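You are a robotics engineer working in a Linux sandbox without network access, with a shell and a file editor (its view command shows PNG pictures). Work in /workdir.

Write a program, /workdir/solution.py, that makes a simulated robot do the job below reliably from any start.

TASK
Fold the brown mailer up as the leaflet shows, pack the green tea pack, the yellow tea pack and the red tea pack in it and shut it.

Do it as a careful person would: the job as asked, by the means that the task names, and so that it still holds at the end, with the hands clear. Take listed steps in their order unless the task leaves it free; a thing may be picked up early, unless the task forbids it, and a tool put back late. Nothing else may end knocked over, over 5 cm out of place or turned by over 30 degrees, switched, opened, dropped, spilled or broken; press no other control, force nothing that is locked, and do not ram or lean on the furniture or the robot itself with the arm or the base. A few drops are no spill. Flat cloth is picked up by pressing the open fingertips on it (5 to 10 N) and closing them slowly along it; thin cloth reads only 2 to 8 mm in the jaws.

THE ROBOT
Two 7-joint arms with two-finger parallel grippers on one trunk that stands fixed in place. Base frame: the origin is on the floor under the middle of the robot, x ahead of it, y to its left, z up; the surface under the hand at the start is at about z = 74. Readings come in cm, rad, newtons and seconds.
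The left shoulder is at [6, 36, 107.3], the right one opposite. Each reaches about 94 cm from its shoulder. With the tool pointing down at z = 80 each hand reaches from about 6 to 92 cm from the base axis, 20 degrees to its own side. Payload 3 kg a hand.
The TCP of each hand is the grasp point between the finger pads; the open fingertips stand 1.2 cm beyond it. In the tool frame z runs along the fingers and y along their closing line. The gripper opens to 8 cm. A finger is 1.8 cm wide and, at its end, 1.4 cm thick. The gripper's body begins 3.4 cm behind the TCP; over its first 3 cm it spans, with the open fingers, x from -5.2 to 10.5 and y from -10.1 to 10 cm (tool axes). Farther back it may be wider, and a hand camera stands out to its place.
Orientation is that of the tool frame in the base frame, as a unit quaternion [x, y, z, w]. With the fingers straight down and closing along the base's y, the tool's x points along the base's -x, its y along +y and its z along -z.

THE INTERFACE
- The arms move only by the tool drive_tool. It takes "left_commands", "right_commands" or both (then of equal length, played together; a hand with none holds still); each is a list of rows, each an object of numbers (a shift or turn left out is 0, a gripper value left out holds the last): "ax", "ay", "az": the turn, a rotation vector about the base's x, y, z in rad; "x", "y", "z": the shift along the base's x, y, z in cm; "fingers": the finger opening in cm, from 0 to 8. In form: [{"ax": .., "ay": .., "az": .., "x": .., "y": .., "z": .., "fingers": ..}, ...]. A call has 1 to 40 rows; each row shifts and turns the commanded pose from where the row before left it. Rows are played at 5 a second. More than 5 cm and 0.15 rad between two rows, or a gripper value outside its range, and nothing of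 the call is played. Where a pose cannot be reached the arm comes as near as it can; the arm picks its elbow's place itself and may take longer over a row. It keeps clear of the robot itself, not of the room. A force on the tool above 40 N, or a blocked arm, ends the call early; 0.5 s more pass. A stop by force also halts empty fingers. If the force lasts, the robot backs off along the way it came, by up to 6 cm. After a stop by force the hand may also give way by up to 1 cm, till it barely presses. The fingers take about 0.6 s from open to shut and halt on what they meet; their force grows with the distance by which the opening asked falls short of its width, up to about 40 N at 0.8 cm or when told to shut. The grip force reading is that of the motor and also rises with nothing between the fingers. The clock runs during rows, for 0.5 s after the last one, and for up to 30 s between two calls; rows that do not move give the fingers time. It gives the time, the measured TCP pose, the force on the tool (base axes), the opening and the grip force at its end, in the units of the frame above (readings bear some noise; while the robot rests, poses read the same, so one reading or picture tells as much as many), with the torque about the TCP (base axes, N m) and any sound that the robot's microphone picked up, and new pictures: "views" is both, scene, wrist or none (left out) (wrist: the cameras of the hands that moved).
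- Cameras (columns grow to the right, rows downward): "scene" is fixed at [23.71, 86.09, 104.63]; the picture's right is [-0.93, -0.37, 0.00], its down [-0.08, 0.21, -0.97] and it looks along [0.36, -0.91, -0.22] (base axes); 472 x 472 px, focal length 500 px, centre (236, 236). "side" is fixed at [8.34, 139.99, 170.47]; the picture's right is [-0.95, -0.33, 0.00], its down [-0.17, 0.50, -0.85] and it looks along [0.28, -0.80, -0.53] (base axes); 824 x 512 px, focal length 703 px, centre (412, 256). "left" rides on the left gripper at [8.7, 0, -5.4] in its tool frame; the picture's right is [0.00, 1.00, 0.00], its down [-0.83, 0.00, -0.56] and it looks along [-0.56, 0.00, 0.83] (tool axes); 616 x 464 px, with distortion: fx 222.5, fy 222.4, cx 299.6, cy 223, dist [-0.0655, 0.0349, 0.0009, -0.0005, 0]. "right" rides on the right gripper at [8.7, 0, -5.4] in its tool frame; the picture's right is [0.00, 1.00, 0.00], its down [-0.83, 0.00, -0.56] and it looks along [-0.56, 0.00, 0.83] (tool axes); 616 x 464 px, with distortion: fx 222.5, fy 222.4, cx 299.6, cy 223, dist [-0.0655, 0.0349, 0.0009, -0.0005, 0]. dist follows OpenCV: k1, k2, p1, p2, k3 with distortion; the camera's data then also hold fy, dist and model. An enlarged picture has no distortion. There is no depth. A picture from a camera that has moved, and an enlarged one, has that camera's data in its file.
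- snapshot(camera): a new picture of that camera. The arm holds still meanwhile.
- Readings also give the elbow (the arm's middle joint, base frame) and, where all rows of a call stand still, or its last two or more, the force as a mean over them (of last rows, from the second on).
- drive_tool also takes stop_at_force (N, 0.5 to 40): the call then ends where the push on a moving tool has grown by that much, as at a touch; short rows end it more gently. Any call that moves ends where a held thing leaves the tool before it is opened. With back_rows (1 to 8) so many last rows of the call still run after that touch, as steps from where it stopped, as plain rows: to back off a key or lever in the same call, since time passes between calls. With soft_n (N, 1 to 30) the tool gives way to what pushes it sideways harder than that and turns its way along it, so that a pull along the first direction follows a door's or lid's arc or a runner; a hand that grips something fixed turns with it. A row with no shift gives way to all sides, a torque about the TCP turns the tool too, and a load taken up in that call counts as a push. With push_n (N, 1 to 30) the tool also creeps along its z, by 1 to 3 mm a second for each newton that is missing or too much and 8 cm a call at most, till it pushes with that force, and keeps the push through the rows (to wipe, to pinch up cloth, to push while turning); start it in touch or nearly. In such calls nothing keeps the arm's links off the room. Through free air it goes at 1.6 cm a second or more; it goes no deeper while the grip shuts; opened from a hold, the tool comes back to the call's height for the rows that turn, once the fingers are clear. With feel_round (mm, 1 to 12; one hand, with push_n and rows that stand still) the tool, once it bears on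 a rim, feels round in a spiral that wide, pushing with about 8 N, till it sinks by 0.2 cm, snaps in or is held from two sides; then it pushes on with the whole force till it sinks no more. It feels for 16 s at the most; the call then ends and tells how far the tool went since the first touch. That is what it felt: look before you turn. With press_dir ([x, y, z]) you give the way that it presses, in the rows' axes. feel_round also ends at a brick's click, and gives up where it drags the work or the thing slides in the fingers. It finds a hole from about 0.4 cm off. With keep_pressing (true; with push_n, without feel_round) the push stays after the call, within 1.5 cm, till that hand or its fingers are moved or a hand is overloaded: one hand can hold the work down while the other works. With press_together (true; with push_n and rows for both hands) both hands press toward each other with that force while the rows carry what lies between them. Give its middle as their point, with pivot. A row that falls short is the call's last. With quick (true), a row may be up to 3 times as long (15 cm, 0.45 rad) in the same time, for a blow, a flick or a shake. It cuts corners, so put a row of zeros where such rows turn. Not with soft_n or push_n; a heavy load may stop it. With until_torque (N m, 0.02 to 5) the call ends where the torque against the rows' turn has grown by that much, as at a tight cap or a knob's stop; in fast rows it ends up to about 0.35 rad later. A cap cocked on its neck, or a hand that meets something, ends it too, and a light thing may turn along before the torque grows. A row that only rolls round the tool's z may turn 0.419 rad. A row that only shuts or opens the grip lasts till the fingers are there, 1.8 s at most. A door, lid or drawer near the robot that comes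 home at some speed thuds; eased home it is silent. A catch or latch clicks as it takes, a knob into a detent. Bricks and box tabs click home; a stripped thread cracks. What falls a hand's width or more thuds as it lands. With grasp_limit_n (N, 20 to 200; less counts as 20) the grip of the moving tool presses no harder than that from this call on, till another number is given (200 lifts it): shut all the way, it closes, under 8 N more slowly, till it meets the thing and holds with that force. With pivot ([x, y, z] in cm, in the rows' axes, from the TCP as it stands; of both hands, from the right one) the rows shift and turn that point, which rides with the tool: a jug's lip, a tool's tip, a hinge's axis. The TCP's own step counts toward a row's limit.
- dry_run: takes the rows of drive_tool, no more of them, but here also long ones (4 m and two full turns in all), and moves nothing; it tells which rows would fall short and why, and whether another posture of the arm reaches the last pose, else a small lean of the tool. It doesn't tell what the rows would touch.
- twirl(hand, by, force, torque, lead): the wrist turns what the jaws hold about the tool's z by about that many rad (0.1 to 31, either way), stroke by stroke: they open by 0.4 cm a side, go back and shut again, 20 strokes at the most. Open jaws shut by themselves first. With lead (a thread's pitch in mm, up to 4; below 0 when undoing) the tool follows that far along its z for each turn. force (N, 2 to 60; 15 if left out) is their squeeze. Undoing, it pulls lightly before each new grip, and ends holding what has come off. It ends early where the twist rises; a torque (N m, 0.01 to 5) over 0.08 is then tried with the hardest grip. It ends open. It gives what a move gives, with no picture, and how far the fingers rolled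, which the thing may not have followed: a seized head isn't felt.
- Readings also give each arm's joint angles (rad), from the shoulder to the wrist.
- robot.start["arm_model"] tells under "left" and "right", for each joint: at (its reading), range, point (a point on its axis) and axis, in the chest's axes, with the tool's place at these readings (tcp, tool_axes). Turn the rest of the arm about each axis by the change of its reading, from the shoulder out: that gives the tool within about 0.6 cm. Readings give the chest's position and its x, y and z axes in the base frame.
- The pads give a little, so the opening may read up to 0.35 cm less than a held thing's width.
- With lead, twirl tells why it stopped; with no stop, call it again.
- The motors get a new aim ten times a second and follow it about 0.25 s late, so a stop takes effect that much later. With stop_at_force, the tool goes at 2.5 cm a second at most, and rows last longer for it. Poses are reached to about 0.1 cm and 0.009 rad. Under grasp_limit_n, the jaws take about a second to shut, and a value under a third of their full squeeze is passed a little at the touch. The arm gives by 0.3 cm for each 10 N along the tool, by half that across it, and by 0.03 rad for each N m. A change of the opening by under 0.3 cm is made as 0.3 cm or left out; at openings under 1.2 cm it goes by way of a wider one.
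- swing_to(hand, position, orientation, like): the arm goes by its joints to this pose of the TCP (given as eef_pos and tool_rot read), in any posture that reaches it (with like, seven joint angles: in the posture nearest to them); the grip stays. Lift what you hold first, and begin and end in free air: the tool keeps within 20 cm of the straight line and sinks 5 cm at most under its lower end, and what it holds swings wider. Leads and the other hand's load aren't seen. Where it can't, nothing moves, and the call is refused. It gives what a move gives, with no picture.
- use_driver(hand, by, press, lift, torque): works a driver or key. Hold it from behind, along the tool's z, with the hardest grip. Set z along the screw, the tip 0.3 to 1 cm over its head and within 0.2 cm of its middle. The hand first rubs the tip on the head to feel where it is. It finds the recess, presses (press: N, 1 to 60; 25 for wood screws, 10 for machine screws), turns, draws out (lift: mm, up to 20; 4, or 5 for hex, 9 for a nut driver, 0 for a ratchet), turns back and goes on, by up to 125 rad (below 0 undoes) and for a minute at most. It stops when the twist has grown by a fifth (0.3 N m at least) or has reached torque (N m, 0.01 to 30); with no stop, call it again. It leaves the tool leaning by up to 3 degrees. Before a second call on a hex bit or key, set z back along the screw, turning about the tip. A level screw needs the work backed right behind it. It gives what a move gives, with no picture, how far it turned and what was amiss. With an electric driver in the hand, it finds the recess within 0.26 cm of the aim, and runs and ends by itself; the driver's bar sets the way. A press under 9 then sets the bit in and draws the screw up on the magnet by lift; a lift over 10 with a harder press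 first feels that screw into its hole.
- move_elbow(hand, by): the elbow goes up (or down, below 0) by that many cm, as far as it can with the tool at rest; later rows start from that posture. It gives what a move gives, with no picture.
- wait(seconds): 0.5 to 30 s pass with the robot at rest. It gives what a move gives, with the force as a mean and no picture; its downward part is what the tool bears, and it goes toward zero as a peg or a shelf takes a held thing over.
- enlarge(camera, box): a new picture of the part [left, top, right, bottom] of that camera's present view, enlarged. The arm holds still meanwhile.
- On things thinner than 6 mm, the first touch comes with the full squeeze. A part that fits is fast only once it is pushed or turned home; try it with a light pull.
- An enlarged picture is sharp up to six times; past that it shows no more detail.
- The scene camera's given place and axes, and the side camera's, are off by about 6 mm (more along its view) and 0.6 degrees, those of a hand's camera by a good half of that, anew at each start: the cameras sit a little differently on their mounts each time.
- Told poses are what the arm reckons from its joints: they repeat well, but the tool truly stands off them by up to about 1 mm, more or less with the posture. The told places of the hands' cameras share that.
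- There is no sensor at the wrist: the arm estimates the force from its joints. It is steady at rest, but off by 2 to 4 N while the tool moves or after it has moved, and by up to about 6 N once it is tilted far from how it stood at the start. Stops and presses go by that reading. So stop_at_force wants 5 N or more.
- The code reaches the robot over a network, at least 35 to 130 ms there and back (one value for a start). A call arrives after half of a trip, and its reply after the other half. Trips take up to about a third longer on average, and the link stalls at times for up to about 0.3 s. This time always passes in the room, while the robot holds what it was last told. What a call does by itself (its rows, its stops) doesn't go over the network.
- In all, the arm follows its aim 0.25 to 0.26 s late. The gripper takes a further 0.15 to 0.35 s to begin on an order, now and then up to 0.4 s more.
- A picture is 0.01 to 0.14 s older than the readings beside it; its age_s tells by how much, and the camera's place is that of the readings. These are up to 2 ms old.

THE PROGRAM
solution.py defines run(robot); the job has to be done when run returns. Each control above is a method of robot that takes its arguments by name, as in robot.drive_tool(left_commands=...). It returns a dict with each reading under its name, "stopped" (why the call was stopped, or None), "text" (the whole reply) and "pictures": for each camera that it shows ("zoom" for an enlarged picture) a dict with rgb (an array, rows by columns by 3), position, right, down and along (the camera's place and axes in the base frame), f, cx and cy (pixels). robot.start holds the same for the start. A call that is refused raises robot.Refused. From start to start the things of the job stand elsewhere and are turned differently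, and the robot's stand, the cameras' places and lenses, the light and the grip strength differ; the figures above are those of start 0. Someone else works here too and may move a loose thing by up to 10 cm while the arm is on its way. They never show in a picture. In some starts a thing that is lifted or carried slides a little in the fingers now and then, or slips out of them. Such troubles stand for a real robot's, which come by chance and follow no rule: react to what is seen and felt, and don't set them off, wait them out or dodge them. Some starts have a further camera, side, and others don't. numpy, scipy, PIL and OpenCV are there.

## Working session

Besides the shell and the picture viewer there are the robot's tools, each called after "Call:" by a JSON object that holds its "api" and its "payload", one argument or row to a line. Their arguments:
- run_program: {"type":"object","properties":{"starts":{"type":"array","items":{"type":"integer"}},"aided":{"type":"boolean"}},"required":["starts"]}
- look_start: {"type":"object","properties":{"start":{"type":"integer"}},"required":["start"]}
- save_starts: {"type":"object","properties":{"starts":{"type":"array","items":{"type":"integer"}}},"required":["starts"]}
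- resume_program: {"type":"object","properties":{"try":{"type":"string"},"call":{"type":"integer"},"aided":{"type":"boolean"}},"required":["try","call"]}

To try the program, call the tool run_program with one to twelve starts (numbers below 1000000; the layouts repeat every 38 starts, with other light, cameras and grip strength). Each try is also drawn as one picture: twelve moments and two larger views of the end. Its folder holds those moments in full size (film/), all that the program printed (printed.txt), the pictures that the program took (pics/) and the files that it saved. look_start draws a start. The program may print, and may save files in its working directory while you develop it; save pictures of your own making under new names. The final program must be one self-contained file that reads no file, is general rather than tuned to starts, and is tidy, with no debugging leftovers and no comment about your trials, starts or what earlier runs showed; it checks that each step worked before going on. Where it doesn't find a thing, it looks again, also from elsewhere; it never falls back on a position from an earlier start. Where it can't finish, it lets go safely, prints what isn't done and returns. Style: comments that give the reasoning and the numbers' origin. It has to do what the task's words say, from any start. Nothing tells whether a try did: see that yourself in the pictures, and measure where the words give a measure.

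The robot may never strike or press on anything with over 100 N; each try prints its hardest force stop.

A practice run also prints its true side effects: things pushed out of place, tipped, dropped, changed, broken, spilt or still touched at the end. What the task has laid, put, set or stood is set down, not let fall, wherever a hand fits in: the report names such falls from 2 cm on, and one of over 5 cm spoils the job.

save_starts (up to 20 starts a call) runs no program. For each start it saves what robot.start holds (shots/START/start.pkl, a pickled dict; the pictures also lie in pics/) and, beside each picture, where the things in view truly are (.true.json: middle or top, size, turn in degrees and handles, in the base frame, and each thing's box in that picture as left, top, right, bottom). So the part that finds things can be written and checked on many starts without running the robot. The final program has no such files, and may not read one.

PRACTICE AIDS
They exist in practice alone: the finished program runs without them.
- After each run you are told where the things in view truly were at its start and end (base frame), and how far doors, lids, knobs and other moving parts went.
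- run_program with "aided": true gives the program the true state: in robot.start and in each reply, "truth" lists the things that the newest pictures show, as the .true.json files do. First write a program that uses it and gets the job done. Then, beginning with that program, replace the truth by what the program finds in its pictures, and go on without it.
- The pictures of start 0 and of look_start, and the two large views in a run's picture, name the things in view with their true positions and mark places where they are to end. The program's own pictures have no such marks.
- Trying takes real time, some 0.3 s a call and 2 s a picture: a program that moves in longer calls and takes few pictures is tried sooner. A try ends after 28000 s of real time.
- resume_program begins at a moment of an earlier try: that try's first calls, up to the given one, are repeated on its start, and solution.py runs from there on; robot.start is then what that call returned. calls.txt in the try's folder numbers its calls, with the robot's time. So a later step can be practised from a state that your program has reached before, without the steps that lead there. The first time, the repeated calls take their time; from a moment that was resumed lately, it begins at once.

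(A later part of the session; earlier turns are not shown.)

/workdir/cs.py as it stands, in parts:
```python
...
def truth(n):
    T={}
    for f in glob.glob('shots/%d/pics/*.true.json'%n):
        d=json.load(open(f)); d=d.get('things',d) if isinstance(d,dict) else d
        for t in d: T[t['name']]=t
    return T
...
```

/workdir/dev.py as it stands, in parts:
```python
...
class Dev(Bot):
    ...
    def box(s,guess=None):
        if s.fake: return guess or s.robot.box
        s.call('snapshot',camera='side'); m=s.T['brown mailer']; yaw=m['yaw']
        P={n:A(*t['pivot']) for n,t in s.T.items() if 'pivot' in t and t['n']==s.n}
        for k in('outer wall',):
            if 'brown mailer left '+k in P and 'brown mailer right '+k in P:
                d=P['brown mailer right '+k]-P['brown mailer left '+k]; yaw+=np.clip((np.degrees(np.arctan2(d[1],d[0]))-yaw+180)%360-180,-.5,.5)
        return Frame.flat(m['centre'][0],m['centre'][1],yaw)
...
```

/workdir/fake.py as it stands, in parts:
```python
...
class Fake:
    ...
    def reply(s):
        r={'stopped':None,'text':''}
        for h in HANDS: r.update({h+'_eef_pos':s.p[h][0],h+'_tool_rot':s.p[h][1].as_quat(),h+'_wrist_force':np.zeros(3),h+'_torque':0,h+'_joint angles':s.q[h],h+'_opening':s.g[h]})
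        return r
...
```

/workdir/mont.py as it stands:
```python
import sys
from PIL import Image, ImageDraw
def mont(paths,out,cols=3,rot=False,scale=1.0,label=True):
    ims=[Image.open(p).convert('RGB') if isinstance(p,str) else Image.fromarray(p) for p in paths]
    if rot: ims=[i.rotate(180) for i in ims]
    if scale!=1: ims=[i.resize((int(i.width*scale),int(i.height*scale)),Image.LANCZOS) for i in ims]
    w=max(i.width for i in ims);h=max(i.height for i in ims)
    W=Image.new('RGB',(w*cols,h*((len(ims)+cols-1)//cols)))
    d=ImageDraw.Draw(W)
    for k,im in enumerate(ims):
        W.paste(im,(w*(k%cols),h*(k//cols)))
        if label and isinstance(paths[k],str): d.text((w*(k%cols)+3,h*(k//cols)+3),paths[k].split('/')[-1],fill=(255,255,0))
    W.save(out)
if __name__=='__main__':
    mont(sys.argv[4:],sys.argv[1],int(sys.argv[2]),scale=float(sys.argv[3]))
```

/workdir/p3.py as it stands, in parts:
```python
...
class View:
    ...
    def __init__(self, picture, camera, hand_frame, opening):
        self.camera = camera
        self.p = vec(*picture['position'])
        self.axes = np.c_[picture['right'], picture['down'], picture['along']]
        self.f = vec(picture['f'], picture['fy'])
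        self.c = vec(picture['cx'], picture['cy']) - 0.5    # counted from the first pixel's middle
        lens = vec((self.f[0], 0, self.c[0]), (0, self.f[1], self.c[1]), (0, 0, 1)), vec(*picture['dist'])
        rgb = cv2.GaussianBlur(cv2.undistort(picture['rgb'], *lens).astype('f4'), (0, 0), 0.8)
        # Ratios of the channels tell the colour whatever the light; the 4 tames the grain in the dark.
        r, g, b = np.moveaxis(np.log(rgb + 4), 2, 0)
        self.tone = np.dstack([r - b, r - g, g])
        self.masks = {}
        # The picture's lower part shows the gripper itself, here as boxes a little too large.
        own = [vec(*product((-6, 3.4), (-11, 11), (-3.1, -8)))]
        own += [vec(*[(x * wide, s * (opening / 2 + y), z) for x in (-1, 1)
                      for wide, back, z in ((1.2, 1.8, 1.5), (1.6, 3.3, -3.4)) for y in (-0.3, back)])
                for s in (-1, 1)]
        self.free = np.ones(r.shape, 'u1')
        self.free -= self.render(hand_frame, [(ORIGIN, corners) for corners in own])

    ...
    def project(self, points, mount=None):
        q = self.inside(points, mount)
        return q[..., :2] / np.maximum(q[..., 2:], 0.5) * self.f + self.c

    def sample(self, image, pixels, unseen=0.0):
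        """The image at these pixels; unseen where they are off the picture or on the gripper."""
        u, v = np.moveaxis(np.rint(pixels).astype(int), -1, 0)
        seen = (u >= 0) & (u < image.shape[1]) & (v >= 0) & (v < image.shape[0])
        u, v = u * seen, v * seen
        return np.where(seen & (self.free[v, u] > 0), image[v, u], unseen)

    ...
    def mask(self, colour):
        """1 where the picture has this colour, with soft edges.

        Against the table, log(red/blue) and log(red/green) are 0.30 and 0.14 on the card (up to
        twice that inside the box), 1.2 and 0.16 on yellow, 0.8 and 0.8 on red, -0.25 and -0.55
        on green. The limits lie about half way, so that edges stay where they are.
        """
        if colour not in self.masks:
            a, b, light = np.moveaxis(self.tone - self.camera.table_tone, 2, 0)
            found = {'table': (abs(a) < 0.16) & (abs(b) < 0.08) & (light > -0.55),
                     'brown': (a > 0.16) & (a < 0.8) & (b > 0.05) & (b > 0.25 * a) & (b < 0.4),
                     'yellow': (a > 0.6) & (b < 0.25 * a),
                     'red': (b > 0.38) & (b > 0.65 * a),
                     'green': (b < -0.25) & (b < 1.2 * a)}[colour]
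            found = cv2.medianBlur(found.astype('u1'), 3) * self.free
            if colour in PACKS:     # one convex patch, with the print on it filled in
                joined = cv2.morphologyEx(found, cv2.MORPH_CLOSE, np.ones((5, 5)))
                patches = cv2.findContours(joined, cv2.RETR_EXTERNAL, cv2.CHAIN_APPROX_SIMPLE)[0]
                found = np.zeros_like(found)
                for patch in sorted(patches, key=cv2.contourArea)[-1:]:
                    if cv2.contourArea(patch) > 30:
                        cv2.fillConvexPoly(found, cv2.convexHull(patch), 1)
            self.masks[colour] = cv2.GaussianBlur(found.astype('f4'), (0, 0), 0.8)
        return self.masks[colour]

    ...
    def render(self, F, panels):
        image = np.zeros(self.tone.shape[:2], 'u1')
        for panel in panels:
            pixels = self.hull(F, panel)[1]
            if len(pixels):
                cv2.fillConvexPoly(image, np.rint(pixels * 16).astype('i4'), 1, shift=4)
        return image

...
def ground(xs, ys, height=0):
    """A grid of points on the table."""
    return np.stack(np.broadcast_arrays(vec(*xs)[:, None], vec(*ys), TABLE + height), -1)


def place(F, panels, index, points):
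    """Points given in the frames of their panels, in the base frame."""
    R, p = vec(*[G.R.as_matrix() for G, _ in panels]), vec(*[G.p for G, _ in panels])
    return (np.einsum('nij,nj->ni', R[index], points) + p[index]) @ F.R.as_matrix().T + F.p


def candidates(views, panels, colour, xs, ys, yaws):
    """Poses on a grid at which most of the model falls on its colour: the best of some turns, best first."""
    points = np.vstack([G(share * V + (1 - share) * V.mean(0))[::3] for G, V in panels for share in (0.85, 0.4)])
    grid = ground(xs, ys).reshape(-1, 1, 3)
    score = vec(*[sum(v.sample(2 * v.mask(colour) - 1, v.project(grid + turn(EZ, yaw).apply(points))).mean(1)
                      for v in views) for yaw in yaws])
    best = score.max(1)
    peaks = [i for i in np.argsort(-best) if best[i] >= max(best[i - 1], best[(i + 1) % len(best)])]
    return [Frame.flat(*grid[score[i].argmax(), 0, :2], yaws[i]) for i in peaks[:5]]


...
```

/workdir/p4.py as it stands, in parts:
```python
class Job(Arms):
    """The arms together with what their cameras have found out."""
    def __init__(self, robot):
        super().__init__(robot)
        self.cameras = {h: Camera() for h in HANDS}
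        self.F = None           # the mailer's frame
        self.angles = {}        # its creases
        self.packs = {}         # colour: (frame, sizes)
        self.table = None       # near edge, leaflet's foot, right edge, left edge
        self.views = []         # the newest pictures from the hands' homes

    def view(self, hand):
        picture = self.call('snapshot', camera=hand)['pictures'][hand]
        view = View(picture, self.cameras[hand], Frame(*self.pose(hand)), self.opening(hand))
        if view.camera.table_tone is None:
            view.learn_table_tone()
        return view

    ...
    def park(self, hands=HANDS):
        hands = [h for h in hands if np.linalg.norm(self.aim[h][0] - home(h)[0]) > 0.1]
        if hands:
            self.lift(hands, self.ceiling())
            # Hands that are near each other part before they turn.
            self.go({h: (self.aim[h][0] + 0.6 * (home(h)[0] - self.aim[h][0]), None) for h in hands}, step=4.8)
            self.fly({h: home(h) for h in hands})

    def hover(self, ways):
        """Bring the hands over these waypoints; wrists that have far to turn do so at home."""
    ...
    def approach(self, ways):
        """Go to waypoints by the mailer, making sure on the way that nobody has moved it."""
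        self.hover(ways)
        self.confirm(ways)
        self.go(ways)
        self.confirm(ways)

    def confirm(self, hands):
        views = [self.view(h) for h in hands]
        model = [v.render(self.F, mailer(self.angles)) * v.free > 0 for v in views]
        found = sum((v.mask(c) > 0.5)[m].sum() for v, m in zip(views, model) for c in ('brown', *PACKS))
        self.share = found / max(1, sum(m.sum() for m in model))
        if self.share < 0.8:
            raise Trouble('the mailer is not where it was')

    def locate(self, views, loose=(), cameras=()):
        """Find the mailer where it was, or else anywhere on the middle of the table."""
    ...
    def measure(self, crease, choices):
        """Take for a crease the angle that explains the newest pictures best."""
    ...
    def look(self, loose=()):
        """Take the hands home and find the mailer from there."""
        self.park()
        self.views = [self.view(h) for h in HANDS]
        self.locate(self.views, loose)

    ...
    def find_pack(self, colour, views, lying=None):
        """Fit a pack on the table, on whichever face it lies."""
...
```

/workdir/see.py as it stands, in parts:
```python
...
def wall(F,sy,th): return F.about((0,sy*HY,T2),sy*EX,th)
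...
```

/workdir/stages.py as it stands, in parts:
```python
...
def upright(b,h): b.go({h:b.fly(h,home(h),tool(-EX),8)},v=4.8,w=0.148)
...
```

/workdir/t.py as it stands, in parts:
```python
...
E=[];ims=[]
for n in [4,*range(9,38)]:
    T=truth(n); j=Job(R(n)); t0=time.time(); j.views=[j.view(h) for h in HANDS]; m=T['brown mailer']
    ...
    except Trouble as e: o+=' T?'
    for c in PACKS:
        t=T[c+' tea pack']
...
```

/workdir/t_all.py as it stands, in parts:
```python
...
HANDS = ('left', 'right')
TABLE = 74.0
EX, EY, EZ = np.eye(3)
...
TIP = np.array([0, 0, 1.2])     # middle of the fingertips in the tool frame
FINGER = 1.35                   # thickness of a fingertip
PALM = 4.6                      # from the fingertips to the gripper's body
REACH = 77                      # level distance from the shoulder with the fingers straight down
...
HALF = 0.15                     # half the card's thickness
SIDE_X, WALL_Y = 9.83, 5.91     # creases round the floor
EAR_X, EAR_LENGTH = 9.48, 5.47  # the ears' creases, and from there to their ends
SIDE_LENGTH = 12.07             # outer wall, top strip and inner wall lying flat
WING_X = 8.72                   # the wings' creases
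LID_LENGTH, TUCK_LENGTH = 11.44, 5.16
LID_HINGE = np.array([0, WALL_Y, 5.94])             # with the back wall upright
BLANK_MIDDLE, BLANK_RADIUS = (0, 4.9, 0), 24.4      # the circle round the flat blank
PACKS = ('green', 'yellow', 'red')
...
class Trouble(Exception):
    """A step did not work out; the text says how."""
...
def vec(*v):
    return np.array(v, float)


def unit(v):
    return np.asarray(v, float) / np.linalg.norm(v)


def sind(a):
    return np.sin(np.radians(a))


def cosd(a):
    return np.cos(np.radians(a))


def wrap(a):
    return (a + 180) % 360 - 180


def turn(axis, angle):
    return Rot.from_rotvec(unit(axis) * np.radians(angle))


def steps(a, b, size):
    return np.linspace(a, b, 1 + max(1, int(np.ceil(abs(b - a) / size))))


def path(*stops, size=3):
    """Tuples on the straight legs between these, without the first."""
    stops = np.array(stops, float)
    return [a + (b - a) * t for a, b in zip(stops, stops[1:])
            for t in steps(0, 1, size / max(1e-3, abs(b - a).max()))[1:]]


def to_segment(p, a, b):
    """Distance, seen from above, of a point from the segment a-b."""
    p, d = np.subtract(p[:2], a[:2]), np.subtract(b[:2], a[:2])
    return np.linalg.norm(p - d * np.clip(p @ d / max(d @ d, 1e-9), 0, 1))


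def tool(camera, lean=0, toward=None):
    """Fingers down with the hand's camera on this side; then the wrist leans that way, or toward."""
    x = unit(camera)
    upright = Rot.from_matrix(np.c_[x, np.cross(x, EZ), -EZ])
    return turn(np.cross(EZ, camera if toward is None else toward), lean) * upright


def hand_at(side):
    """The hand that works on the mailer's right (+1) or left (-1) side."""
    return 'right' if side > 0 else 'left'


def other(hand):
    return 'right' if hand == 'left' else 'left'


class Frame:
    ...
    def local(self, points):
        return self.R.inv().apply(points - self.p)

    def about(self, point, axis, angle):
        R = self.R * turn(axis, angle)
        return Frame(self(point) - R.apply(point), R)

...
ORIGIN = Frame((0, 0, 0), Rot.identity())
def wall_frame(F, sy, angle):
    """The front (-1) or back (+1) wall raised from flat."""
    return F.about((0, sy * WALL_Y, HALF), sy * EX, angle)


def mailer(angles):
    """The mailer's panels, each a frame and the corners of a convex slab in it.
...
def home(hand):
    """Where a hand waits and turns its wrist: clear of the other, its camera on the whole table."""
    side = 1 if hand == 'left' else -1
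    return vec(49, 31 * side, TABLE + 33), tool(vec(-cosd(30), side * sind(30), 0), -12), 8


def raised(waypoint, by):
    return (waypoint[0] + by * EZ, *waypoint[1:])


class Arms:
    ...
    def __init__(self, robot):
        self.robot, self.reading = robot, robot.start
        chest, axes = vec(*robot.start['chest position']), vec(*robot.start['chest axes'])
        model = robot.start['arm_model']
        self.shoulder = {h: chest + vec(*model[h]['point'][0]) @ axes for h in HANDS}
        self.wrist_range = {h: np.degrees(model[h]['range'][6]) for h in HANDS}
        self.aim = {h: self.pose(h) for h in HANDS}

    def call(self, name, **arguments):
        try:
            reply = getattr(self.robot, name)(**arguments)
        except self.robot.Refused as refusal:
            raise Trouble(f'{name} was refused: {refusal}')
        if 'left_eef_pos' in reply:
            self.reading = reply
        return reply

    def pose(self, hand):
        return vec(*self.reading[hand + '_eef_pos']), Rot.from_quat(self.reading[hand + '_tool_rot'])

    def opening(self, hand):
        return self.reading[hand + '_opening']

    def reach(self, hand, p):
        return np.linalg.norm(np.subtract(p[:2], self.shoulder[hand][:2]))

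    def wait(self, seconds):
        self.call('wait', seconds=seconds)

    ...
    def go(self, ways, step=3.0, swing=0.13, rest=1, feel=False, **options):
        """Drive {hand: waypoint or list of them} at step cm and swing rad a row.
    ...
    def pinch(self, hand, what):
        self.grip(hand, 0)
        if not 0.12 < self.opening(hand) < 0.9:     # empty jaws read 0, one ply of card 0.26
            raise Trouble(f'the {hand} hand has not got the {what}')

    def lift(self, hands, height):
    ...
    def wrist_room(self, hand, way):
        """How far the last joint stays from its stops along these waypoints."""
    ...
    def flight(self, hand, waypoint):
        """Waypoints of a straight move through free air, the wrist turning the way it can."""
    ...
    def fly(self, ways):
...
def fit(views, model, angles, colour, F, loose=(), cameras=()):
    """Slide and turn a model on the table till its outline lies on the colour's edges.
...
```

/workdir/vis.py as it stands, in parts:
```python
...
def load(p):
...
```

View /workdir/m1.png

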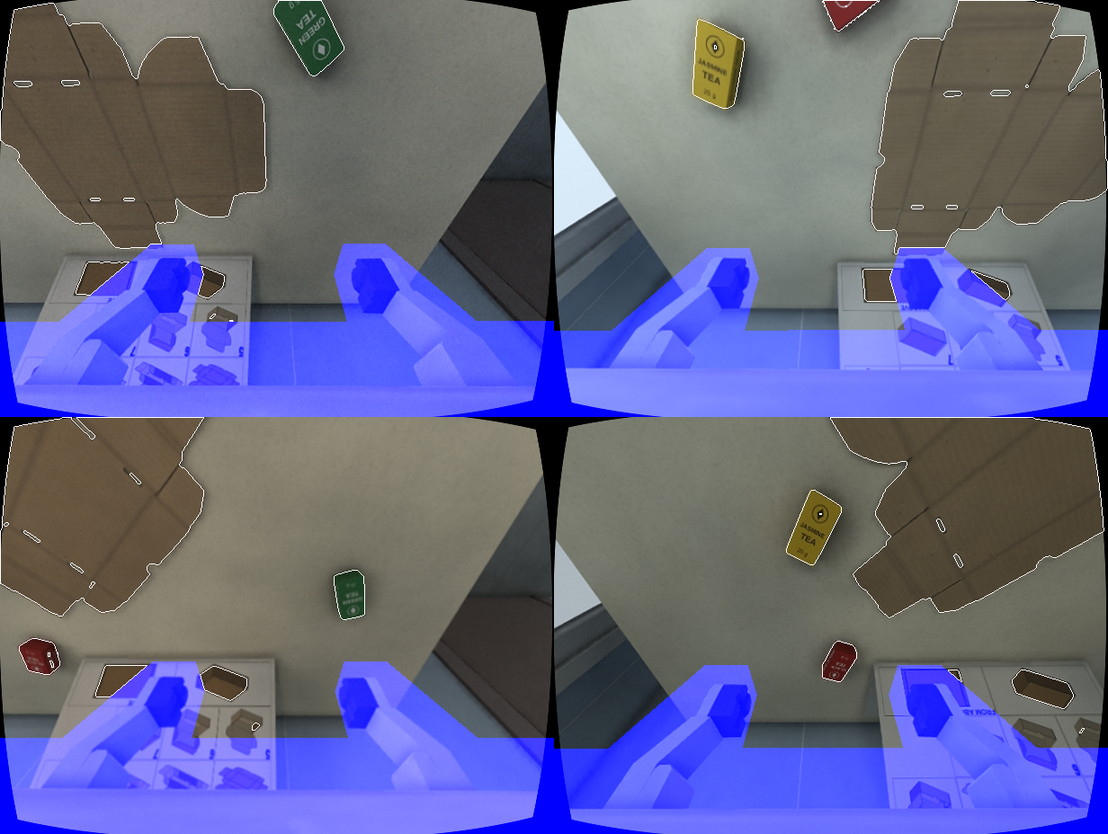

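```bash
cd /workdir; python - <<'E'
s=open('p3.py').read()
s=s.replace("product((-6, 3.4), (-11, 11), (-3.1, -8))","product((-6, 2.4), (-11, 11), (-3.5, -8))")
s=s.replace("""        self.free = np.ones(r.shape, 'u1')
        self.free -= self.render(hand_frame, [(ORIGIN, corners) for corners in own])""",
"""        self.free = cv2.erode(cv2.undistort(np.ones(r.shape, 'u1'), *lens), np.ones((5, 5)), borderValue=0)
        self.free[self.render(hand_frame, [(ORIGIN, corners) for corners in own]) > 0] = 0""")
s=s.replace("(abs(a) < 0.16) & (abs(b) < 0.08) & (light > -0.55)","(a > -0.1) & (a < 0.16) & (abs(b) < 0.08) & (abs(light + 0.1) < 0.45)")
s=s.replace("""    score = vec(*[sum(v.sample(2 * v.mask(colour) - 1, v.project(grid + turn(EZ, yaw).apply(points))).mean(1)
                      for v in views) for yaw in yaws])
""","""
    def cover(yaw):
        seen = [v.sample(v.mask(colour), v.project(grid + turn(EZ, yaw).apply(points)), np.nan) for v in views]
        return np.nan_to_num(np.fmax.reduce(seen), nan=0.7).mean(1)

    score = vec(*map(cover, yaws))
""").replace("[::3] for G, V","[::2] for G, V")
open('p3.py','w').write(s)
E
cat p1.py p2.py p3.py p4.py > t_all.py; sed -i 's/for n in \[4,\*range(9,38)\]/for n in range(38)/; s/for c in PACKS:/for c in ():/; s/ | . if n%2 else/ | '"'"' if n%3<2 else/' t.py; python t.py
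cat > p5.py <<'E'
# ---------------------------------------------------------------- packs

def pack_grip(job, hand, F, sizes):
    """Jaws across a pack's narrow side, the fingertips 1.45 cm down it."""
    p = F((0, 0, sizes['z'] - 1.45 + TIP[2]))
    R = max((F.R * tool(s * EY) for s in (-1, 1)), key=lambda R: min(40, job.wrist_room(hand, [(p, R)]))
            - R.apply(EX) @ unit(p - job.shoulder[hand]))
    # Beyond the upright reach the wrist leans back toward the shoulder.
    lean = np.clip(2.5 * (job.reach(hand, p) - REACH + 1), 0, 28)
    return p, turn(np.cross(p - job.shoulder[hand], EZ), lean) * R, sizes['x'] + 1.5


def take_pack(job, colour):
    """Pick a pack up from the table; gives the hand and where that took hold."""
    F, sizes = job.packs[colour]
    hand = min(HANDS, key=lambda h: job.reach(h, F.p))
    for _ in range(4):
        # Look from close above, and again if the pack was not quite where the hand was going.
        above = raised(pack_grip(job, hand, F, sizes), 6)
        job.fly({hand: raised(above, 6)})
        job.go({hand: above})
        before, F = F, job.find_pack(colour, [job.view(hand)], sizes)
        if np.linalg.norm(F.p - before.p) < 1 and abs(wrap(2 * (F.yaw - before.yaw))) < 20:
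            break
    grip = pack_grip(job, hand, F, sizes)
    job.go({hand: raised(grip, 2.5)})
    job.go({hand: grip}, step=1, stop_at_force=15)
    job.grip(hand, 0)
    if abs(job.opening(hand) - sizes['x']) > 0.5:
        raise Trouble(f'the {hand} hand has not got the {colour} pack')
    job.load = (hand, [grip[:2]])
    return hand, grip[:2]


def carry(job, way, step=3.0):
    """Move the pack in hand, keeping its trail for a way back."""
    hand, trail = job.load
    trail += [w[:2] for w in way]
    job.go({hand: way}, step=step)
    if job.opening(hand) < 2:
        raise Trouble('the pack has slipped out of the fingers')


def lower(job, hand, waypoint):
    """Let the pack down till it stands; it may have slid in the fingers. Gives how high up that was."""
    job.go({hand: raised(waypoint, 1.5)}, step=1)
    job.go({hand: raised(waypoint, -0.3)}, step=0.15, feel=True, stop_at_force=7)
    return job.pose(hand)[0][2] - waypoint[0][2]


def release(job, hand):
    job.grip(hand, job.opening(hand) + 0.65)
    job.load = None
    job.go({hand: raised(job.aim[hand], 2.7)}, step=1)


def in_the_way(job, p):
    """Whether a pack there would be met by the blank as it slides and turns, or by the fingers later."""
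    G = work_frame(job)
    X, Y, _ = G.local(p)
    swept = min(to_segment(p, a, b) for a, b in ((job.F(BLANK_MIDDLE), turning_place(job)),
                                                 (turning_place(job), G(BLANK_MIDDLE))))
    return swept < BLANK_RADIUS + 6 or (abs(X) < 36.5 and -8 < Y < 7) or (abs(X) < 18 and Y < 0) \
        or min(job.reach(h, p) for h in HANDS) > REACH - 1


def set_aside(job, colour):
    """Put a pack on the nearest free place that is out of the way and within easy reach."""
    near, _, right, left = job.table
    here = job.packs[colour][0].p
    others = [F.p for c, (F, _) in job.packs.items() if c != colour]
    places = sorted(ground(np.arange(near + 8, 80), np.arange(right + 7, left - 6)).reshape(-1, 3),
                    key=lambda p: np.linalg.norm(p - here))
    there = next((p for p in places if p[1] * here[1] > 0 and all(np.linalg.norm(p - o) > 10.5 for o in others)
                  and not any(in_the_way(job, p + 1.5 * d) for d in (EX, -EX, EY, -EY))), None)
    if there is None:
        raise Trouble(f'there is no room to put the {colour} pack aside')
    hand, grip = take_pack(job, colour)
    down = (grip[0] + there - here, grip[1])
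    # As low as it can go, so that a pack that slips does not tumble.
    height = 4.5 if any(to_segment(o, here, there) < 10 for o in others) else 1.5
    carry(job, [raised(grip, height), raised(down, height)])
    lower(job, hand, down)
    release(job, hand)


def in_box(F, X, z, Y=0):
    return F.at((X, Y, z), tool(-EY))


def put_in(job, colour):
    """Pack from the left to the right.

    The fingers and the side wall leave room for packs only up to 4.2 cm from the middle, so the
    first two are shifted left to make way for the third.
    """
    order = len(job.packed)
    hand, grip = take_pack(job, colour)
    F, side = job.F, 1 if hand == 'right' else -1
    tips = grip[0][2] - TABLE - TIP[2] + 2 * HALF      # the fingertips' height with the pack on the floor
    carry(job, [raised(grip, 4.5)])
    # Low over the table and in front of the lid's wing, then up beside the wall and over it.
    carry(job, job.flight(hand, in_box(F, 27 * side, tips + 4.2, 2.5)))
    job.confirm([other(hand)])
    X = (-4.1, 1.8, 4.15)[order]
    carry(job, [in_box(F, 17 * side, tips + 4.2), in_box(F, 15 * side, tips + 7.4), in_box(F, X, tips + 7.4)])
    high = lower(job, hand, in_box(F, X, tips))
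    if high > 1.3:
        raise Trouble(f'something in the mailer is in the way of the {colour} pack')
    if order == 1:
        job.go({hand: [in_box(F, X, tips + high + 0.3), in_box(F, 0, tips + high + 0.3)]}, step=0.4)
        job.go({hand: in_box(F, 0, tips + high)}, step=0.2)
    release(job, hand)
    if order == 1:
        job.grip(hand, 0)
        job.go({hand: [in_box(F, 3.9, 4.5), in_box(F, 3.9, 1.9)]}, step=1.5)
        job.go({hand: in_box(F, 1.8, 1.9)}, step=0.25)
        job.go({hand: in_box(F, 2.5, 1.9)})


def is_packed(job, colour):
    """Whether the pack's colour is seen inside the mailer's walls."""
    room = [(ORIGIN, vec(*product((-9, 9), (-5.8, 5.8), (0.3, 4.5))))]
    seen = [(v.mask(colour) * v.render(job.F, room)).sum() for v in job.views]
    return sum(seen) > max(30, 0.8 * sum(v.mask(colour).sum() for v in job.views))


# ---------------------------------------------------------------- the flat blank

EARS = ((1, -1), (1, 1), (-1, 1), (-1, -1))


def work_frame(job):
    """Where both arms reach all of the mailer: its front toward the robot, turned 15 degrees so that
    the wrists pass each other, the box well on the table and the flat lid short of the leaflet."""
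    near, far, _, _ = job.table
    return Frame.flat(min(max(51, near + 10), far - 30), 0, -105)


def turning_place(job):
    """Where the blank's middle is while it turns: little of it over the table's edge, none at the leaflet."""
    near, far, _, _ = job.table
    return vec(min(max(55, near + 14), far - BLANK_RADIUS - 1), -1, TABLE)


class Flap:
    """Waypoints for the back of a finger at the free edge of a flap that lies flat."""

    def __init__(self, F, crease, side, length, camera=-1, opening=0):
        self.F, self.crease, self.out = F, vec(*crease, 0), side * EX
        self.length, self.camera, self.opening = length, camera * EY, opening

    def at(self, r, z, lean=-2):
        """The fingertip's outer edge r from the crease and z over the table, the wrist leaning outward."""
        edge = (self.opening / 2 + FINGER) * np.sign(tool(self.camera).apply(EY) @ -self.out)
        return self.F.at(self.crease + r * self.out + z * EZ, tool(self.camera, lean, self.out),
                         TIP + edge * EY, self.opening)

    def under(self, angle, r, lean, crease=(0, HALF)):
        """That edge against the underside of the flap as it stands at this angle."""
        return self.at(crease[0] + r * cosd(angle) + HALF * sind(angle),
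                       crease[1] + r * sind(angle) - HALF * cosd(angle), lean)

    def ready(self):
        return self.at(self.length + 0.7, 1)

    def raise_edge(self, job, hand, height):
        """No finger gets under flat card, but one that presses on its cut edge takes it up by friction."""
        job.go({hand: self.at(self.length + 0.7, -0.1)}, step=0.3, rest=2)
        self.crease[2] += job.pose(hand)[0][2] - self.at(0, 0)[0][2] - 0.03    # the table as this arm feels it
        job.go({hand: [self.at(self.length + 0.7, 0.1), self.at(self.length + 0.6, 0)]})
        job.go({hand: self.at(self.length - 0.25, 0)}, step=0.12)
        # 0.25 cm inside the edge's arc presses with about 4 N; a little more as the crease begins to resist.
        job.go({hand: [self.at(np.sqrt(self.length ** 2 - z * z) - 0.25 - 0.08 * min(z, 3), z)
                       for z in steps(0, height, 0.4)[1:]]})


def room_for(job, hand, way):
    """The least margin, in cm or the like, to the arm's reach, its wrist's stops and the leaflet."""
    far = job.table[1]
    # The leaflet leans back, so only the fingers count in full.
    outermost = max(max(w[0][0] + 6, w[0][0] + 11 * w[1].apply(EX)[0] - 2, w[0][0] + 10 * abs(w[1].apply(EY)[0]))
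                    for w in way)
    return min(min(REACH + 2 - job.reach(hand, w[0]) for w in way), job.wrist_room(hand, way) / 4 - 1,
               min(job.reach(hand, w[0]) - 30 for w in way), far + 2 - outermost)


def plan_ear(job, ears):
    """The ear to fold, with the hand for it and the other's hold on the blank, that leaves most room."""
    plans = []
    for (sx, sy), hand, camera, X, hold_camera in product(ears, HANDS, (-1, 1), (11.6, 16), (-1, 1)):
        flap = Flap(job.F, (sx * EAR_X, sy * 8.3), sx, EAR_LENGTH, camera)
        way = [flap.ready(), flap.under(158, 4.3, 10)]
        hold = job.F.at((-sx * X, 0, 0.02), tool(hold_camera * EY), TIP, 8)
        # Seen from above, each hand has to keep about 14 cm off the line of the other arm.
        apart = min(min(to_segment(w[0], job.shoulder[other(hand)], hold[0]),
                        to_segment(hold[0], job.shoulder[hand], w[0])) for w in way)
        crossed = (hold[0] - way[1][0])[1] * (1 if hand == 'left' else -1) > 6
        room = min(room_for(job, hand, way), room_for(job, other(hand), [hold]), apart - 14, 4) - 10 * crossed
        plans.append((room - 0.1 * (camera + hold_camera) - 0.02 * X, (sx, sy), hand, flap, hold))
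    return max(plans, key=lambda plan: plan[0])[1:]


def fold_ear(job, ears):
    """Bend one of these ears over to 158 degrees, from which it springs back to stand upright."""
    ear, hand, flap, hold = plan_ear(job, ears)
    holder = other(hand)
    job.approach({holder: raised(hold, 1.5), hand: flap.ready()})
    job.go({holder: hold}, step=0.4, rest=2)    # 0.3 cm into the card: some 10 N
    flap.raise_edge(job, hand, 2.5)
    job.go({hand: [flap.under(a, np.interp(a, (32, 90), (5, 4.3)), np.interp(a, (32, 90), (-2, 10)))
                   for a in steps(32, 158, 6)]})
    job.wait(4)
    job.go({hand: [flap.under(a, 4.3, 10) for a in steps(158, 78, 10)] + [flap.at(2.5, 8, 10)]})
    job.angles['ear', *ear] = 90


def ear_grip(F, ear, lean=0, wall=0, back=0, opening=None, camera=-1):
    """Jaws on a standing ear whose wall is at this angle; the wrist leans toward the wall's free edge."""
    sx, sy = ear
    return wall_frame(F, sy, wall).at((sx * EAR_X, sy * (WALL_Y + 2.6), HALF + 4.1),
                                      tool(camera * EY, lean, sy * EY), (0, 0, 0.3 + back), opening)


def take_ear(job, hand, F, ear, lean=0, camera=-1):
    job.go({hand: ear_grip(F, ear, lean, camera=camera)}, step=1.5)
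    job.pinch(hand, 'ear')


def leave_ear(job, hand, F, ear, lean=0, wall=0, camera=-1):
    job.grip(hand, 4)
    job.go({hand: ear_grip(F, ear, lean, wall, back=4, camera=camera)}, step=1.5)


def slide_blank(job, ears):
    """Pull the blank by a standing ear to the turning place, turn it and bring it to the work place.

    If no wrist can go all the way, it goes as far as one can.
    """
    F, G = job.F, work_frame(job)
    rest = wrap(G.yaw - F.yaw)
    plans = []
    for by in [rest] + [rest - np.sign(rest) * 360] * int(abs(rest) > 120):
        stops = [(*F(BLANK_MIDDLE)[:2], F.yaw / 3), (*G(BLANK_MIDDLE)[:2], (F.yaw + by) / 3)]
        if abs(by) > 20:
            stops[1:1] = [(*turning_place(job)[:2], stop[2]) for stop in stops]
        frames = [F] + [Frame(vec(x, y, TABLE) - turn(EZ, 3 * a).apply(BLANK_MIDDLE), turn(EZ, 3 * a))
                        for x, y, a in path(*stops, size=1.5)]
        for ear, hand, camera in product(ears, HANDS, (-1, 1)):
            way = [ear_grip(frame, ear, camera=camera) for frame in frames]
            n = next(n for n in range(len(way), -1, -2) if n < 2 or room_for(job, hand, way[:n]) > 0)
            if n > 1:
                left = abs(wrap(frames[n - 1].yaw - G.yaw)) + 3 * np.linalg.norm(frames[n - 1].p - G.p)
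                plans.append((min(room_for(job, hand, way[:n]), 6) - left - abs(by) / 100,
                              ear, hand, camera, way[:n], frames[n - 1]))
    if not plans:
        raise Trouble('no hand can slide the blank')
    _, ear, hand, camera, way, end = max(plans, key=lambda plan: plan[0])
    job.approach({hand: ear_grip(F, ear, back=3.5, opening=5, camera=camera)})
    take_ear(job, hand, F, ear, camera=camera)
    job.go({hand: way}, rest=2)
    job.F = end
    leave_ear(job, hand, end, ear, camera=camera)


def lay_out(job):
    """The next step toward the blank lying at the work place with its four ears standing; False if none is left."""
    job.look()
    standing = [ear for ear in EARS if job.measure(('ear', *ear), range(0, 125, 5)) > 65]
    job.locate(job.views)
    for colour in PACKS:
        job.find_pack(colour, job.views)
    G = work_frame(job)
    placed = np.linalg.norm(job.F.p - G.p) < 2 and abs(wrap(job.F.yaw - G.yaw)) < 3
    blocking = [c for c in PACKS if in_the_way(job, job.packs[c][0].p)]
    if blocking:
        set_aside(job, max(blocking, key=lambda c: abs(job.packs[c][0].p[1])))
    elif standing and not placed:
        slide_blank(job, standing)
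    elif len(standing) < 4:
        fold_ear(job, [ear for ear in EARS if ear not in standing])
    else:
        return False
    return True


E
cat > p6.py <<'E'
# ---------------------------------------------------------------- walls

def wall_grip(F, angle, up=2.2, opening=None):
    """The left hand's jaws on the left end of the front wall, their pads this far up from its crease."""
    return wall_frame(F, -1, angle).at((-8.05, -WALL_Y - up, HALF), turn(EX, 90) * tool(-EX), (0, 0, 0.3), opening)


def raise_walls(job):
    """Stand the front and the back wall up, and leave both in the left hand's keeping.

    Neither can be overbent far enough to stand alone. The right hand raises each by its ear; the
    left one pinches the front wall so deep that the end of its body lies on the back wall's ear.
    """
    F, front, back = job.F, (1, -1), (1, 1)
    job.approach({'right': ear_grip(F, front, 22, back=3.5, opening=5)})
    take_ear(job, 'right', F, front, 22)
    job.go({'right': [ear_grip(F, front, 22, a) for a in steps(0, 66, 5)]})
    job.angles['wall', -1] = 65
    job.hover({'left': wall_grip(F, 65, 9, 2)})
    job.go({'left': wall_grip(F, 65, 9)})
    job.go({'left': wall_grip(F, 65)}, step=1)
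    job.pinch('left', 'front wall')
    leave_ear(job, 'right', F, front, 22, 66)
    job.lift(['right'], 14)
    job.go({'left': [wall_grip(F, a) for a in steps(65, 83, 4)]})
    job.angles['wall', -1] = 83

    # The wrist cannot follow the back wall all the way in one grip. Held at 58 degrees it rests at 30.
    ready = ear_grip(F, back, 38, back=3.5, opening=5)
    job.hover({'right': ready})
    job.go({'right': ready})
    take_ear(job, 'right', F, back, 38)
    job.go({'right': [ear_grip(F, back, 38, a) for a in steps(0, 58, 5)]})
    job.wait(4)
    job.go({'right': [ear_grip(F, back, 38, a) for a in steps(58, 30, 5)]})
    job.grip('right', 2.5)
    job.go({'right': ear_grip(F, back, 68, 30)})
    job.pinch('right', 'ear')
    job.go({'right': [ear_grip(F, back, 68, a) for a in steps(30, 92, 4)]})
    job.angles['wall', 1] = 90

    job.go({'left': wall_grip(F, 95, 2.1)}, swing=0.05, rest=2)
    job.angles['wall', -1] = 92
    leave_ear(job, 'right', F, back, 68, 92)


def roll_side(job, side):
    """Take a side's strip up by its end and roll it over the ears, till the jaws are astride it."""
    hand, F = hand_at(side), job.F
    flap = Flap(F, (side * SIDE_X, -0.5), side, SIDE_LENGTH, opening=6)
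    job.hover({hand: flap.ready()})
    job.go({hand: flap.ready()})
    flap.raise_edge(job, hand, 4)
    # The strip bends at all three creases at once; the wrist leans out to keep its body off the end.
    job.go({hand: [flap.under(a, np.interp(a, (20, 45), (11.5, 10.7)), np.interp(a, (20, 40, 70, 90), (-2, 22, 22, 12)))
                   for a in steps(20, 88, 4)]}, step=1)
    # The outer wall now lies against the ears, and the inner one turns about their top edge.
    job.go({hand: [flap.under(a, 4.4, np.interp(a, (90, 150), (12, 0)), (-0.5, 5.95))
                   for a in steps(90, 180, 8)]}, step=1)
    job.go({hand: [F.at((side * X, -0.5, z), tool(-EY)) for X, z in ((9.23, 4.5), (9.49, 3.2), (9.49, 2.6))]}, step=0.5)


def lock_side(job, side):
    """Press the inner wall out against the ears and down, till its two tabs click into the floor's slots."""
    hand, F = hand_at(side), job.F

    def pad(X, z):
        """The inner finger's pad at X, with the jaws 3 cm apart."""
        return F.at((side * (X + 1.5), -0.5, z), tool(-EY))

    job.grip(hand, 3)
    for out in (10.4, 10.6, 10.8):
        # The wall ends up at X = 9; the two arms give 0.08 cm a newton, so 10.4 is a push of 11 N.
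        # The pad's friction then pulls the wall down.
        job.go({hand: pad(7.8, 1.8)}, step=0.3)
        job.go({hand: pad(out, 2.25)}, step=0.15, rest=2)
        job.clicks = 0
        if job.go({hand: pad(out - 0.3, 0.7)}, step=0.12, rest=2, feel=True) and job.clicks < 2:
            job.go({hand: pad(8.8, 0.65)}, step=0.07, rest=2, feel=True)
        job.go({hand: pad(8.5, 2.6)}, step=0.3)
        if job.clicks:
            break
    else:
        raise Trouble(f'the tabs on the {hand} have not clicked home')
    job.grip(hand, 6)
    job.angles.update({(name, side): 90 for name in ('outer', 'top', 'inner')})


def build_box(job):
    raise_walls(job)
    roll_side(job, 1)
    lock_side(job, 1)

    # The right side now keeps both walls up. The right hand holds the box while the left rolls its side.
    def hold(back=0, opening=None):
        return job.F.at((7.2, -WALL_Y, 3.9), tool(EX, 10), (0, 0, back), opening)

    job.hover({'right': hold(5, 3)})
    job.go({'right': hold(5)})
    job.go({'right': hold()}, step=1)
    job.pinch('right', 'front wall')
    job.grip('left', 3)
    roll_side(job, -1)
    lock_side(job, -1)
    job.grip('right', 3)
    job.angles['wall', -1] = 90


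def pack_next(job):
    """Put the next pack in; False if all are in."""
    job.look(['lid'])
    job.packed = [c for c in PACKS if is_packed(job, c)]
    waiting = [c for c in PACKS if c not in job.packed]
    if waiting:
        job.find_pack(waiting[0], job.views)
        put_in(job, waiting[0])
    return bool(waiting)


# ---------------------------------------------------------------- lid

def lid_frame(F, lid):
    """The upright lid tipped forward by this angle."""
    return F.about(LID_HINGE, EX, lid)


def tuck_frame(F, lid, tuck):
    return lid_frame(F, lid).about(LID_HINGE + LID_LENGTH * EZ, EX, tuck)


def on_lid(lid, r):
    """The point of the lid's outer face r short of the ridge between lid and tuck."""
    return lid_frame(ORIGIN, lid)(LID_HINGE + (0, HALF, LID_LENGTH - r))


def on_tuck(lid, tuck, r, off=HALF):
    """The point of the tuck's outer face r beyond that ridge."""
    return tuck_frame(ORIGIN, lid, tuck)(LID_HINGE + (0, off, LID_LENGTH + r))


def tuck_grip(F, side, lid=0, tuck=0, back=0, opening=None):
    """Jaws on the tuck's end, toward this side of the box and the camera toward the other."""
    return tuck_frame(F, lid, tuck).at(LID_HINGE + (4 * side, 0, LID_LENGTH + 3.9), tool(-side * EX), (0, 0, back), opening)


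def take_tuck(job, side):
    hand = hand_at(-side)
    job.approach({hand: tuck_grip(job.F, side, back=4, opening=6)})
    job.go({hand: tuck_grip(job.F, side)}, step=1.5)
    job.pinch(hand, 'tuck')
    return hand


def fold_wing(job, side):
    """Sweep a wing round with a level hand and squeeze it against the lid: from 163 degrees it
    springs back to 96 and so passes inside the wall. The other hand holds the lid meanwhile."""
    hand, F, gap = hand_at(side), job.F, 3.4

    def pad(x, y, opening=None):
        """The tip of the front finger's pad x outward and y back from the wing's crease."""
        return F.at(LID_HINGE + (side * (WING_X + x), y + gap / 2, 6.3), tool(-side * EX, 85, side * EX), TIP, opening)

    def behind(angle, r):
        """The front finger's back against the wing at this angle."""
        return pad(r * cosd(angle) + HALF * sind(angle), FINGER - r * sind(angle) + HALF * cosd(angle))

    holder = take_tuck(job, side)
    job.go({holder: tuck_grip(F, side, back=-0.1)})     # a little weight on the box, or it slides
    job.fly({hand: pad(14, 3, gap)})
    job.go({hand: pad(3.9, 2.3)})
    job.go({hand: [behind(a, np.interp(a, (0, 40), (3.9, 4.3))) for a in steps(0, 90, 7)]}, step=1)
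    job.go({hand: [pad(-1.4, -2.8), pad(-2.9, -2.15)]}, step=0.6)
    job.grip(hand, 1.2)
    job.wait(4)
    job.grip(hand, gap)
    job.go({hand: [pad(-1.4, -2.8), pad(1.5, -2.95)]}, step=0.6)
    job.go({hand: pad(14, -1)})
    job.fly({hand: home(hand)})
    job.grip(holder, 6)
    job.angles['wing', side] = 96


def start_tuck(job):
    """Bend the tuck as far as a pinching wrist can: from 50 degrees it springs back to 25."""
    hand = take_tuck(job, -1)
    pressed = Frame(job.F.p - 0.35 * EZ, job.F.R)       # about 12 N down keep the light box from sliding
    job.go({hand: [tuck_grip(pressed, -1, 0, a) for a in steps(0, 50, 5)]})
    job.wait(3)
    job.go({hand: [tuck_grip(pressed, -1, 0, a) for a in steps(50, 28, 5)]})
    job.grip(hand, 5)
    job.go({hand: tuck_grip(job.F, -1, 0, 28, back=5)})
    job.angles['tuck'] = 25


def crease_tuck(job):
    """Press the tuck on to 98 degrees under the gripper's body; it rests at 55.

    A push from straight above runs down the upright lid and so cannot shift the box.
    """
    def roof(lid, tuck, lean, up=0):
        """The body on the tuck, the shut fingers half a centimetre in front of its end."""
        card = [on_tuck(lid, tuck, r, off) for r in np.linspace(0, TUCK_LENGTH, 27) for off in (HALF, -HALF)]
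        leaning = turn(EX, lean)
        _, y, z = leaning.inv().apply(card + [on_lid(lid, 0)]).T
        tips = z.max() - PALM + up
        # The fingers' backs thicken toward the body.
        front = (y - np.interp(z - tips, (0, 1.5, 4.25), (FINGER, 1.43, 2.48))).min() - 0.5 - 0.4 * up
        return job.F.at(leaning.apply((0, front, tips)), leaning * tool(-EX), TIP, 0)

    job.approach({'left': roof(2, 25, 0, 2.5)})
    job.go({'left': roof(2, 25, 0, 0.3)}, step=0.6)
    job.go({'left': [roof(*x) for x in path((2, 25, 0), (4, 60, 0), (4, 98, 12))]}, step=0.8)
    job.wait(3)
    job.go({'left': [roof(*x) for x in path((4, 98, 12), (3, 50, 0), size=8)]})
    job.angles['tuck'] = 55


def shut_lid(job):
    """Take the ridge between open jaws and carry the tuck inside the front wall.

    The tuck's end clears that wall only from 102 degrees on, and its spring against the wall is what
    keeps the lid shut, so it is bent to 110 and no more. The front fingertip bends it while the lid
    is still steep and the push goes downward; then the rear one takes over the lid.
    """
    F, gap, rear = job.F, 6.5, 6.6

    def jaws(point, lean, y, opening=None):
        """The point between the fingertips y behind their middle, on this point of the mailer."""
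        leaning = turn(EX, lean)
        return F.at(point - y * leaning.apply(EY), leaning * tool(-EX), TIP, opening)

    def astride(lid, front):
        """The tuck's angle and the hand's lean with both fingertips touching."""
        tuck = brentq(lambda t: np.linalg.norm(on_lid(lid, rear) - on_tuck(lid, t, front)) - gap, 60, 150)
        _, y, z = on_lid(lid, rear) - on_tuck(lid, tuck, front)
        return tuck, np.degrees(np.arctan2(z, y))

    lid, tuck = job.angles['lid'], job.angles['tuck']
    bent, lean = astride(30, 3.7)
    job.approach({'left': jaws(on_tuck(lid, tuck, 3.7, 2.5), lean, -gap / 2, gap)})
    job.go({'left': jaws(on_tuck(lid, tuck, 3.7), lean, -gap / 2)}, step=0.5)
    job.go({'left': [jaws(on_tuck(*x, 3.7), lean, -gap / 2)
                     for x in path((lid, tuck), (max(lid, 10), 85), (30, bent))]}, step=0.8)
    # Letting the front fingertip creep up the tuck keeps the rear one loaded, and the box pressed down.
    job.go({'left': [jaws(on_lid(a, rear), astride(a, front)[1], gap / 2)
                     for a, front in path((30, 3.7), (45, 3.2), (60, 2.8), (73, 2.4), size=2)]}, step=0.8)
    lean = astride(73, 2.4)[1]
    job.go({'left': jaws(on_lid(74, rear), lean, 4, 8)}, step=0.25, rest=3)
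    job.go({'left': [jaws(on_lid(a, rear), lean * (90 - a) / 16, 4) for a in steps(74, 93, 2)]})
    job.wait(5)
    job.lift(['left'], 14)
    job.angles.update(lid=90, tuck=90)


def close_next(job):
    """The next step toward the shut mailer; False once it is shut."""
    job.park()
    job.views = [job.view(h) for h in HANDS]
    if job.angles['lid'] > 80:
        job.measure('lid', range(20, 96, 2))
    job.locate(job.views, ['lid'])
    if job.angles['lid'] > 84:
        return False
    flat = [side for side in (1, -1) if job.measure(('wing', side), range(0, 125, 4)) < 80]
    tuck = job.measure('tuck', range(0, 95, 3))
    if flat:
        fold_wing(job, flat[0])
    elif tuck < 15:
        start_tuck(job)
    elif tuck < 42:
        crease_tuck(job)
    else:
        shut_lid(job)
    return True


# ---------------------------------------------------------------- the job

def let_go(job):
    """Free both hands without dropping or dragging anything, and take them home."""
    if job.load and job.opening(job.load[0]) > 2:
        hand, trail = job.load
        here = min(range(len(trail)), key=lambda i: np.linalg.norm(trail[i][0] - job.aim[hand][0]))
        job.go({hand: trail[max(here, 1):0:-1]})
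        lower(job, hand, trail[0])
        release(job, hand)
    job.load = None
    for hand in HANDS:
        if job.opening(hand) < 3:
            job.grip(hand, job.opening(hand) + 1.5)
    job.park()


def persist(job, step, times):
    """Repeat a step till it says that nothing is left; after trouble it starts from a new look."""
    trouble = None
    for _ in range(times):
        try:
            if not step(job):
                return
        except Trouble as error:
            trouble = error
            print(f'{error}; trying again')
            let_go(job)
    raise trouble or Trouble('it does not come out as it should')


STAGES = (('finding the blank', Job.survey, 3), ('laying the blank out', lay_out, 24), ('folding the walls', build_box, 1),
          ('packing the tea', pack_next, 10), ('shutting the lid', close_next, 14))


def run(robot):
    job = Job(robot)
    for i, (_, step, times) in enumerate(STAGES):
        try:
            persist(job, step, times)
        except Trouble as error:
            print(f'Stopped because {error}. Not done:', ', '.join(stage[0] for stage in STAGES[i:]))
            return
    print('The mailer is folded, packed and shut.')
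E
python - <<'E'
s=open('/workdir/p4.py').read()
s=s.replace("""        self.views = [] ""","""        self.packed = []        # the colours that are in the mailer
        self.load = None        # the hand that carries a pack, and the way it has come
        self.views = [] """)
open('/workdir/p4.py','w').write(s)
s=open('/workdir/p2.py').read()
s=s.replace("""        self.aim = {h: self.pose(h) for h in HANDS}

    def call""","""        self.aim = {h: self.pose(h) for h in HANDS}
        self.clicks = 0

    def call""").replace("""            self.reading = reply
""","""            self.reading = reply
            self.clicks += sum(line.count('click') for line in reply['text'].split('\\n') if line.startswith('heard'))
""")
open('/workdir/p2.py','w').write(s)
E
```

```text
0 q0.98 0.3 -0.4 T41,91,-60,64 | 1 q0.98 0.6 0.4 T31,78,-69,54 | 2 q0.97 0.3 -0.6 T45,92,-65,58
3 q0.99 0.3 -0.3 T41,77,-59,63 | 4 q0.97 0.2 -0.2 T42,84,-50,73 | 5 q0.98 0.2 0.2 T41,90,-59,64
6 q0.98 0.5 0.2 T36,81,-59,64 | 7 q0.97 0.4 0.6 T36,79,-49,74 | 8 q0.99 0.5 0.3 T34,78,-50,74
9 LOST
10 q0.96 0.3 0.1 T41,91,-70,54 | 11 q0.96 0.1 -0.2 T50,87,-60,64
12 q0.97 0.4 0.5 T46,94,-55,69 | 13 q0.97 0.2 -0.4 T46,95,-60,64 | 14 q0.99 0.4 0.1 T43,83,-54,69
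15 q0.99 0.3 -0.3 T35,85,-64,58 | 16 q0.97 0.4 -0.4 T41,89,-70,54 | 17 q0.99 0.2 -0.2 T41,86,-49,74
18 q0.99 0.2 0.1 T40,86,-64,59 | 19 q0.99 0.5 -0.2 T46,84,-54,69 | 20 q1.00 0.2 0.2 T46,88,-60,63
21 q0.99 0.2 -0.6 T38,81,-60,64 | 22 q0.99 0.2 -0.2 T41,89,-64,59 | 23 q0.99 0.2 -0.3 T35,81,-59,64
24 LOST
25 q0.96 0.3 0.4 T51,102,-59,64 | 26 q0.97 0.4 0.5 T50,99,-64,59
27 q0.99 0.5 -0.3 T41,82,-50,74 | 28 q0.97 0.2 0.0 T40,87,-55,68 | 29 q0.97 0.1 0.4 T46,80,-60,64
30 q0.99 0.5 -0.0 T52,80,-54,69 | 31 q0.97 0.4 0.3 T41,89,-70,53 | 32 q0.96 0.5 -0.2 T46,94,-55,69
33 LOST
34 q0.97 0.4 -0.2 T46,95,-55,69 | 35 q0.97 0.3 -0.5 T41,88,-55,68
36 q0.97 0.3 -0.2 T40,89,-59,64 | 37 q0.98 0.3 0.4 T37,82,-59,64 | 
```

```bash
cd /workdir; cat > t2.py <<'E'
exec(open('t.py').read().split('E=[]')[0]); ims=[]
for n in (9,24,33):
    T=truth(n); j=Job(R(n)); j.views=[j.view(h) for h in HANDS]; m=T['brown mailer']
    print(m['centre'],m['yaw'],[c.table_tone for c in j.cameras.values()],[(F.p[:2],round(F.yaw)) for F in candidates(j.views,mailer({}),'brown',np.arange(34, 82, 2), np.arange(-30, 31, 2), np.arange(0, 360, 5))], fit(j.views,mailer,{},'brown',Frame.flat(*m['centre'][:2],m['yaw']))[2])
E
python t2.py
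```

```text
[64.7, 7.1, 74.1] 121.0 [array([ 0.07, -0.02,  4.83], dtype=float32), array([ 0.05, -0.03,  4.77], dtype=float32)] [(array([64.,  8.]), 120), (array([60., -2.]), -5), (array([54.,  8.]), -115), (array([56., 10.]), -140), (array([62.,  0.]), 20)] 0.40793650793650793
[56.9, -5.8, 74.1] -62.0 [array([0.12, 0.01, 4.78], dtype=float32), array([0.15, 0.02, 4.87], dtype=float32)] [(array([56., -6.]), -60), (array([62.,  4.]), 175), (array([68., -8.]), 60), (array([70., -6.]), 70), (array([60.,  2.]), -160)] 0.35429769392033544
[61.2, 8.3, 74.1] -178.0 [array([ 0.04, -0.04,  4.89], dtype=float32), array([ 0.04, -0.04,  4.98], dtype=float32)] [(array([62.,  8.]), 180), (array([68., -2.]), 55), (array([68., -2.]), 45), (array([56.,  2.]), -80), (array([56.,  0.]), -55)] 0.4188163884673748
```

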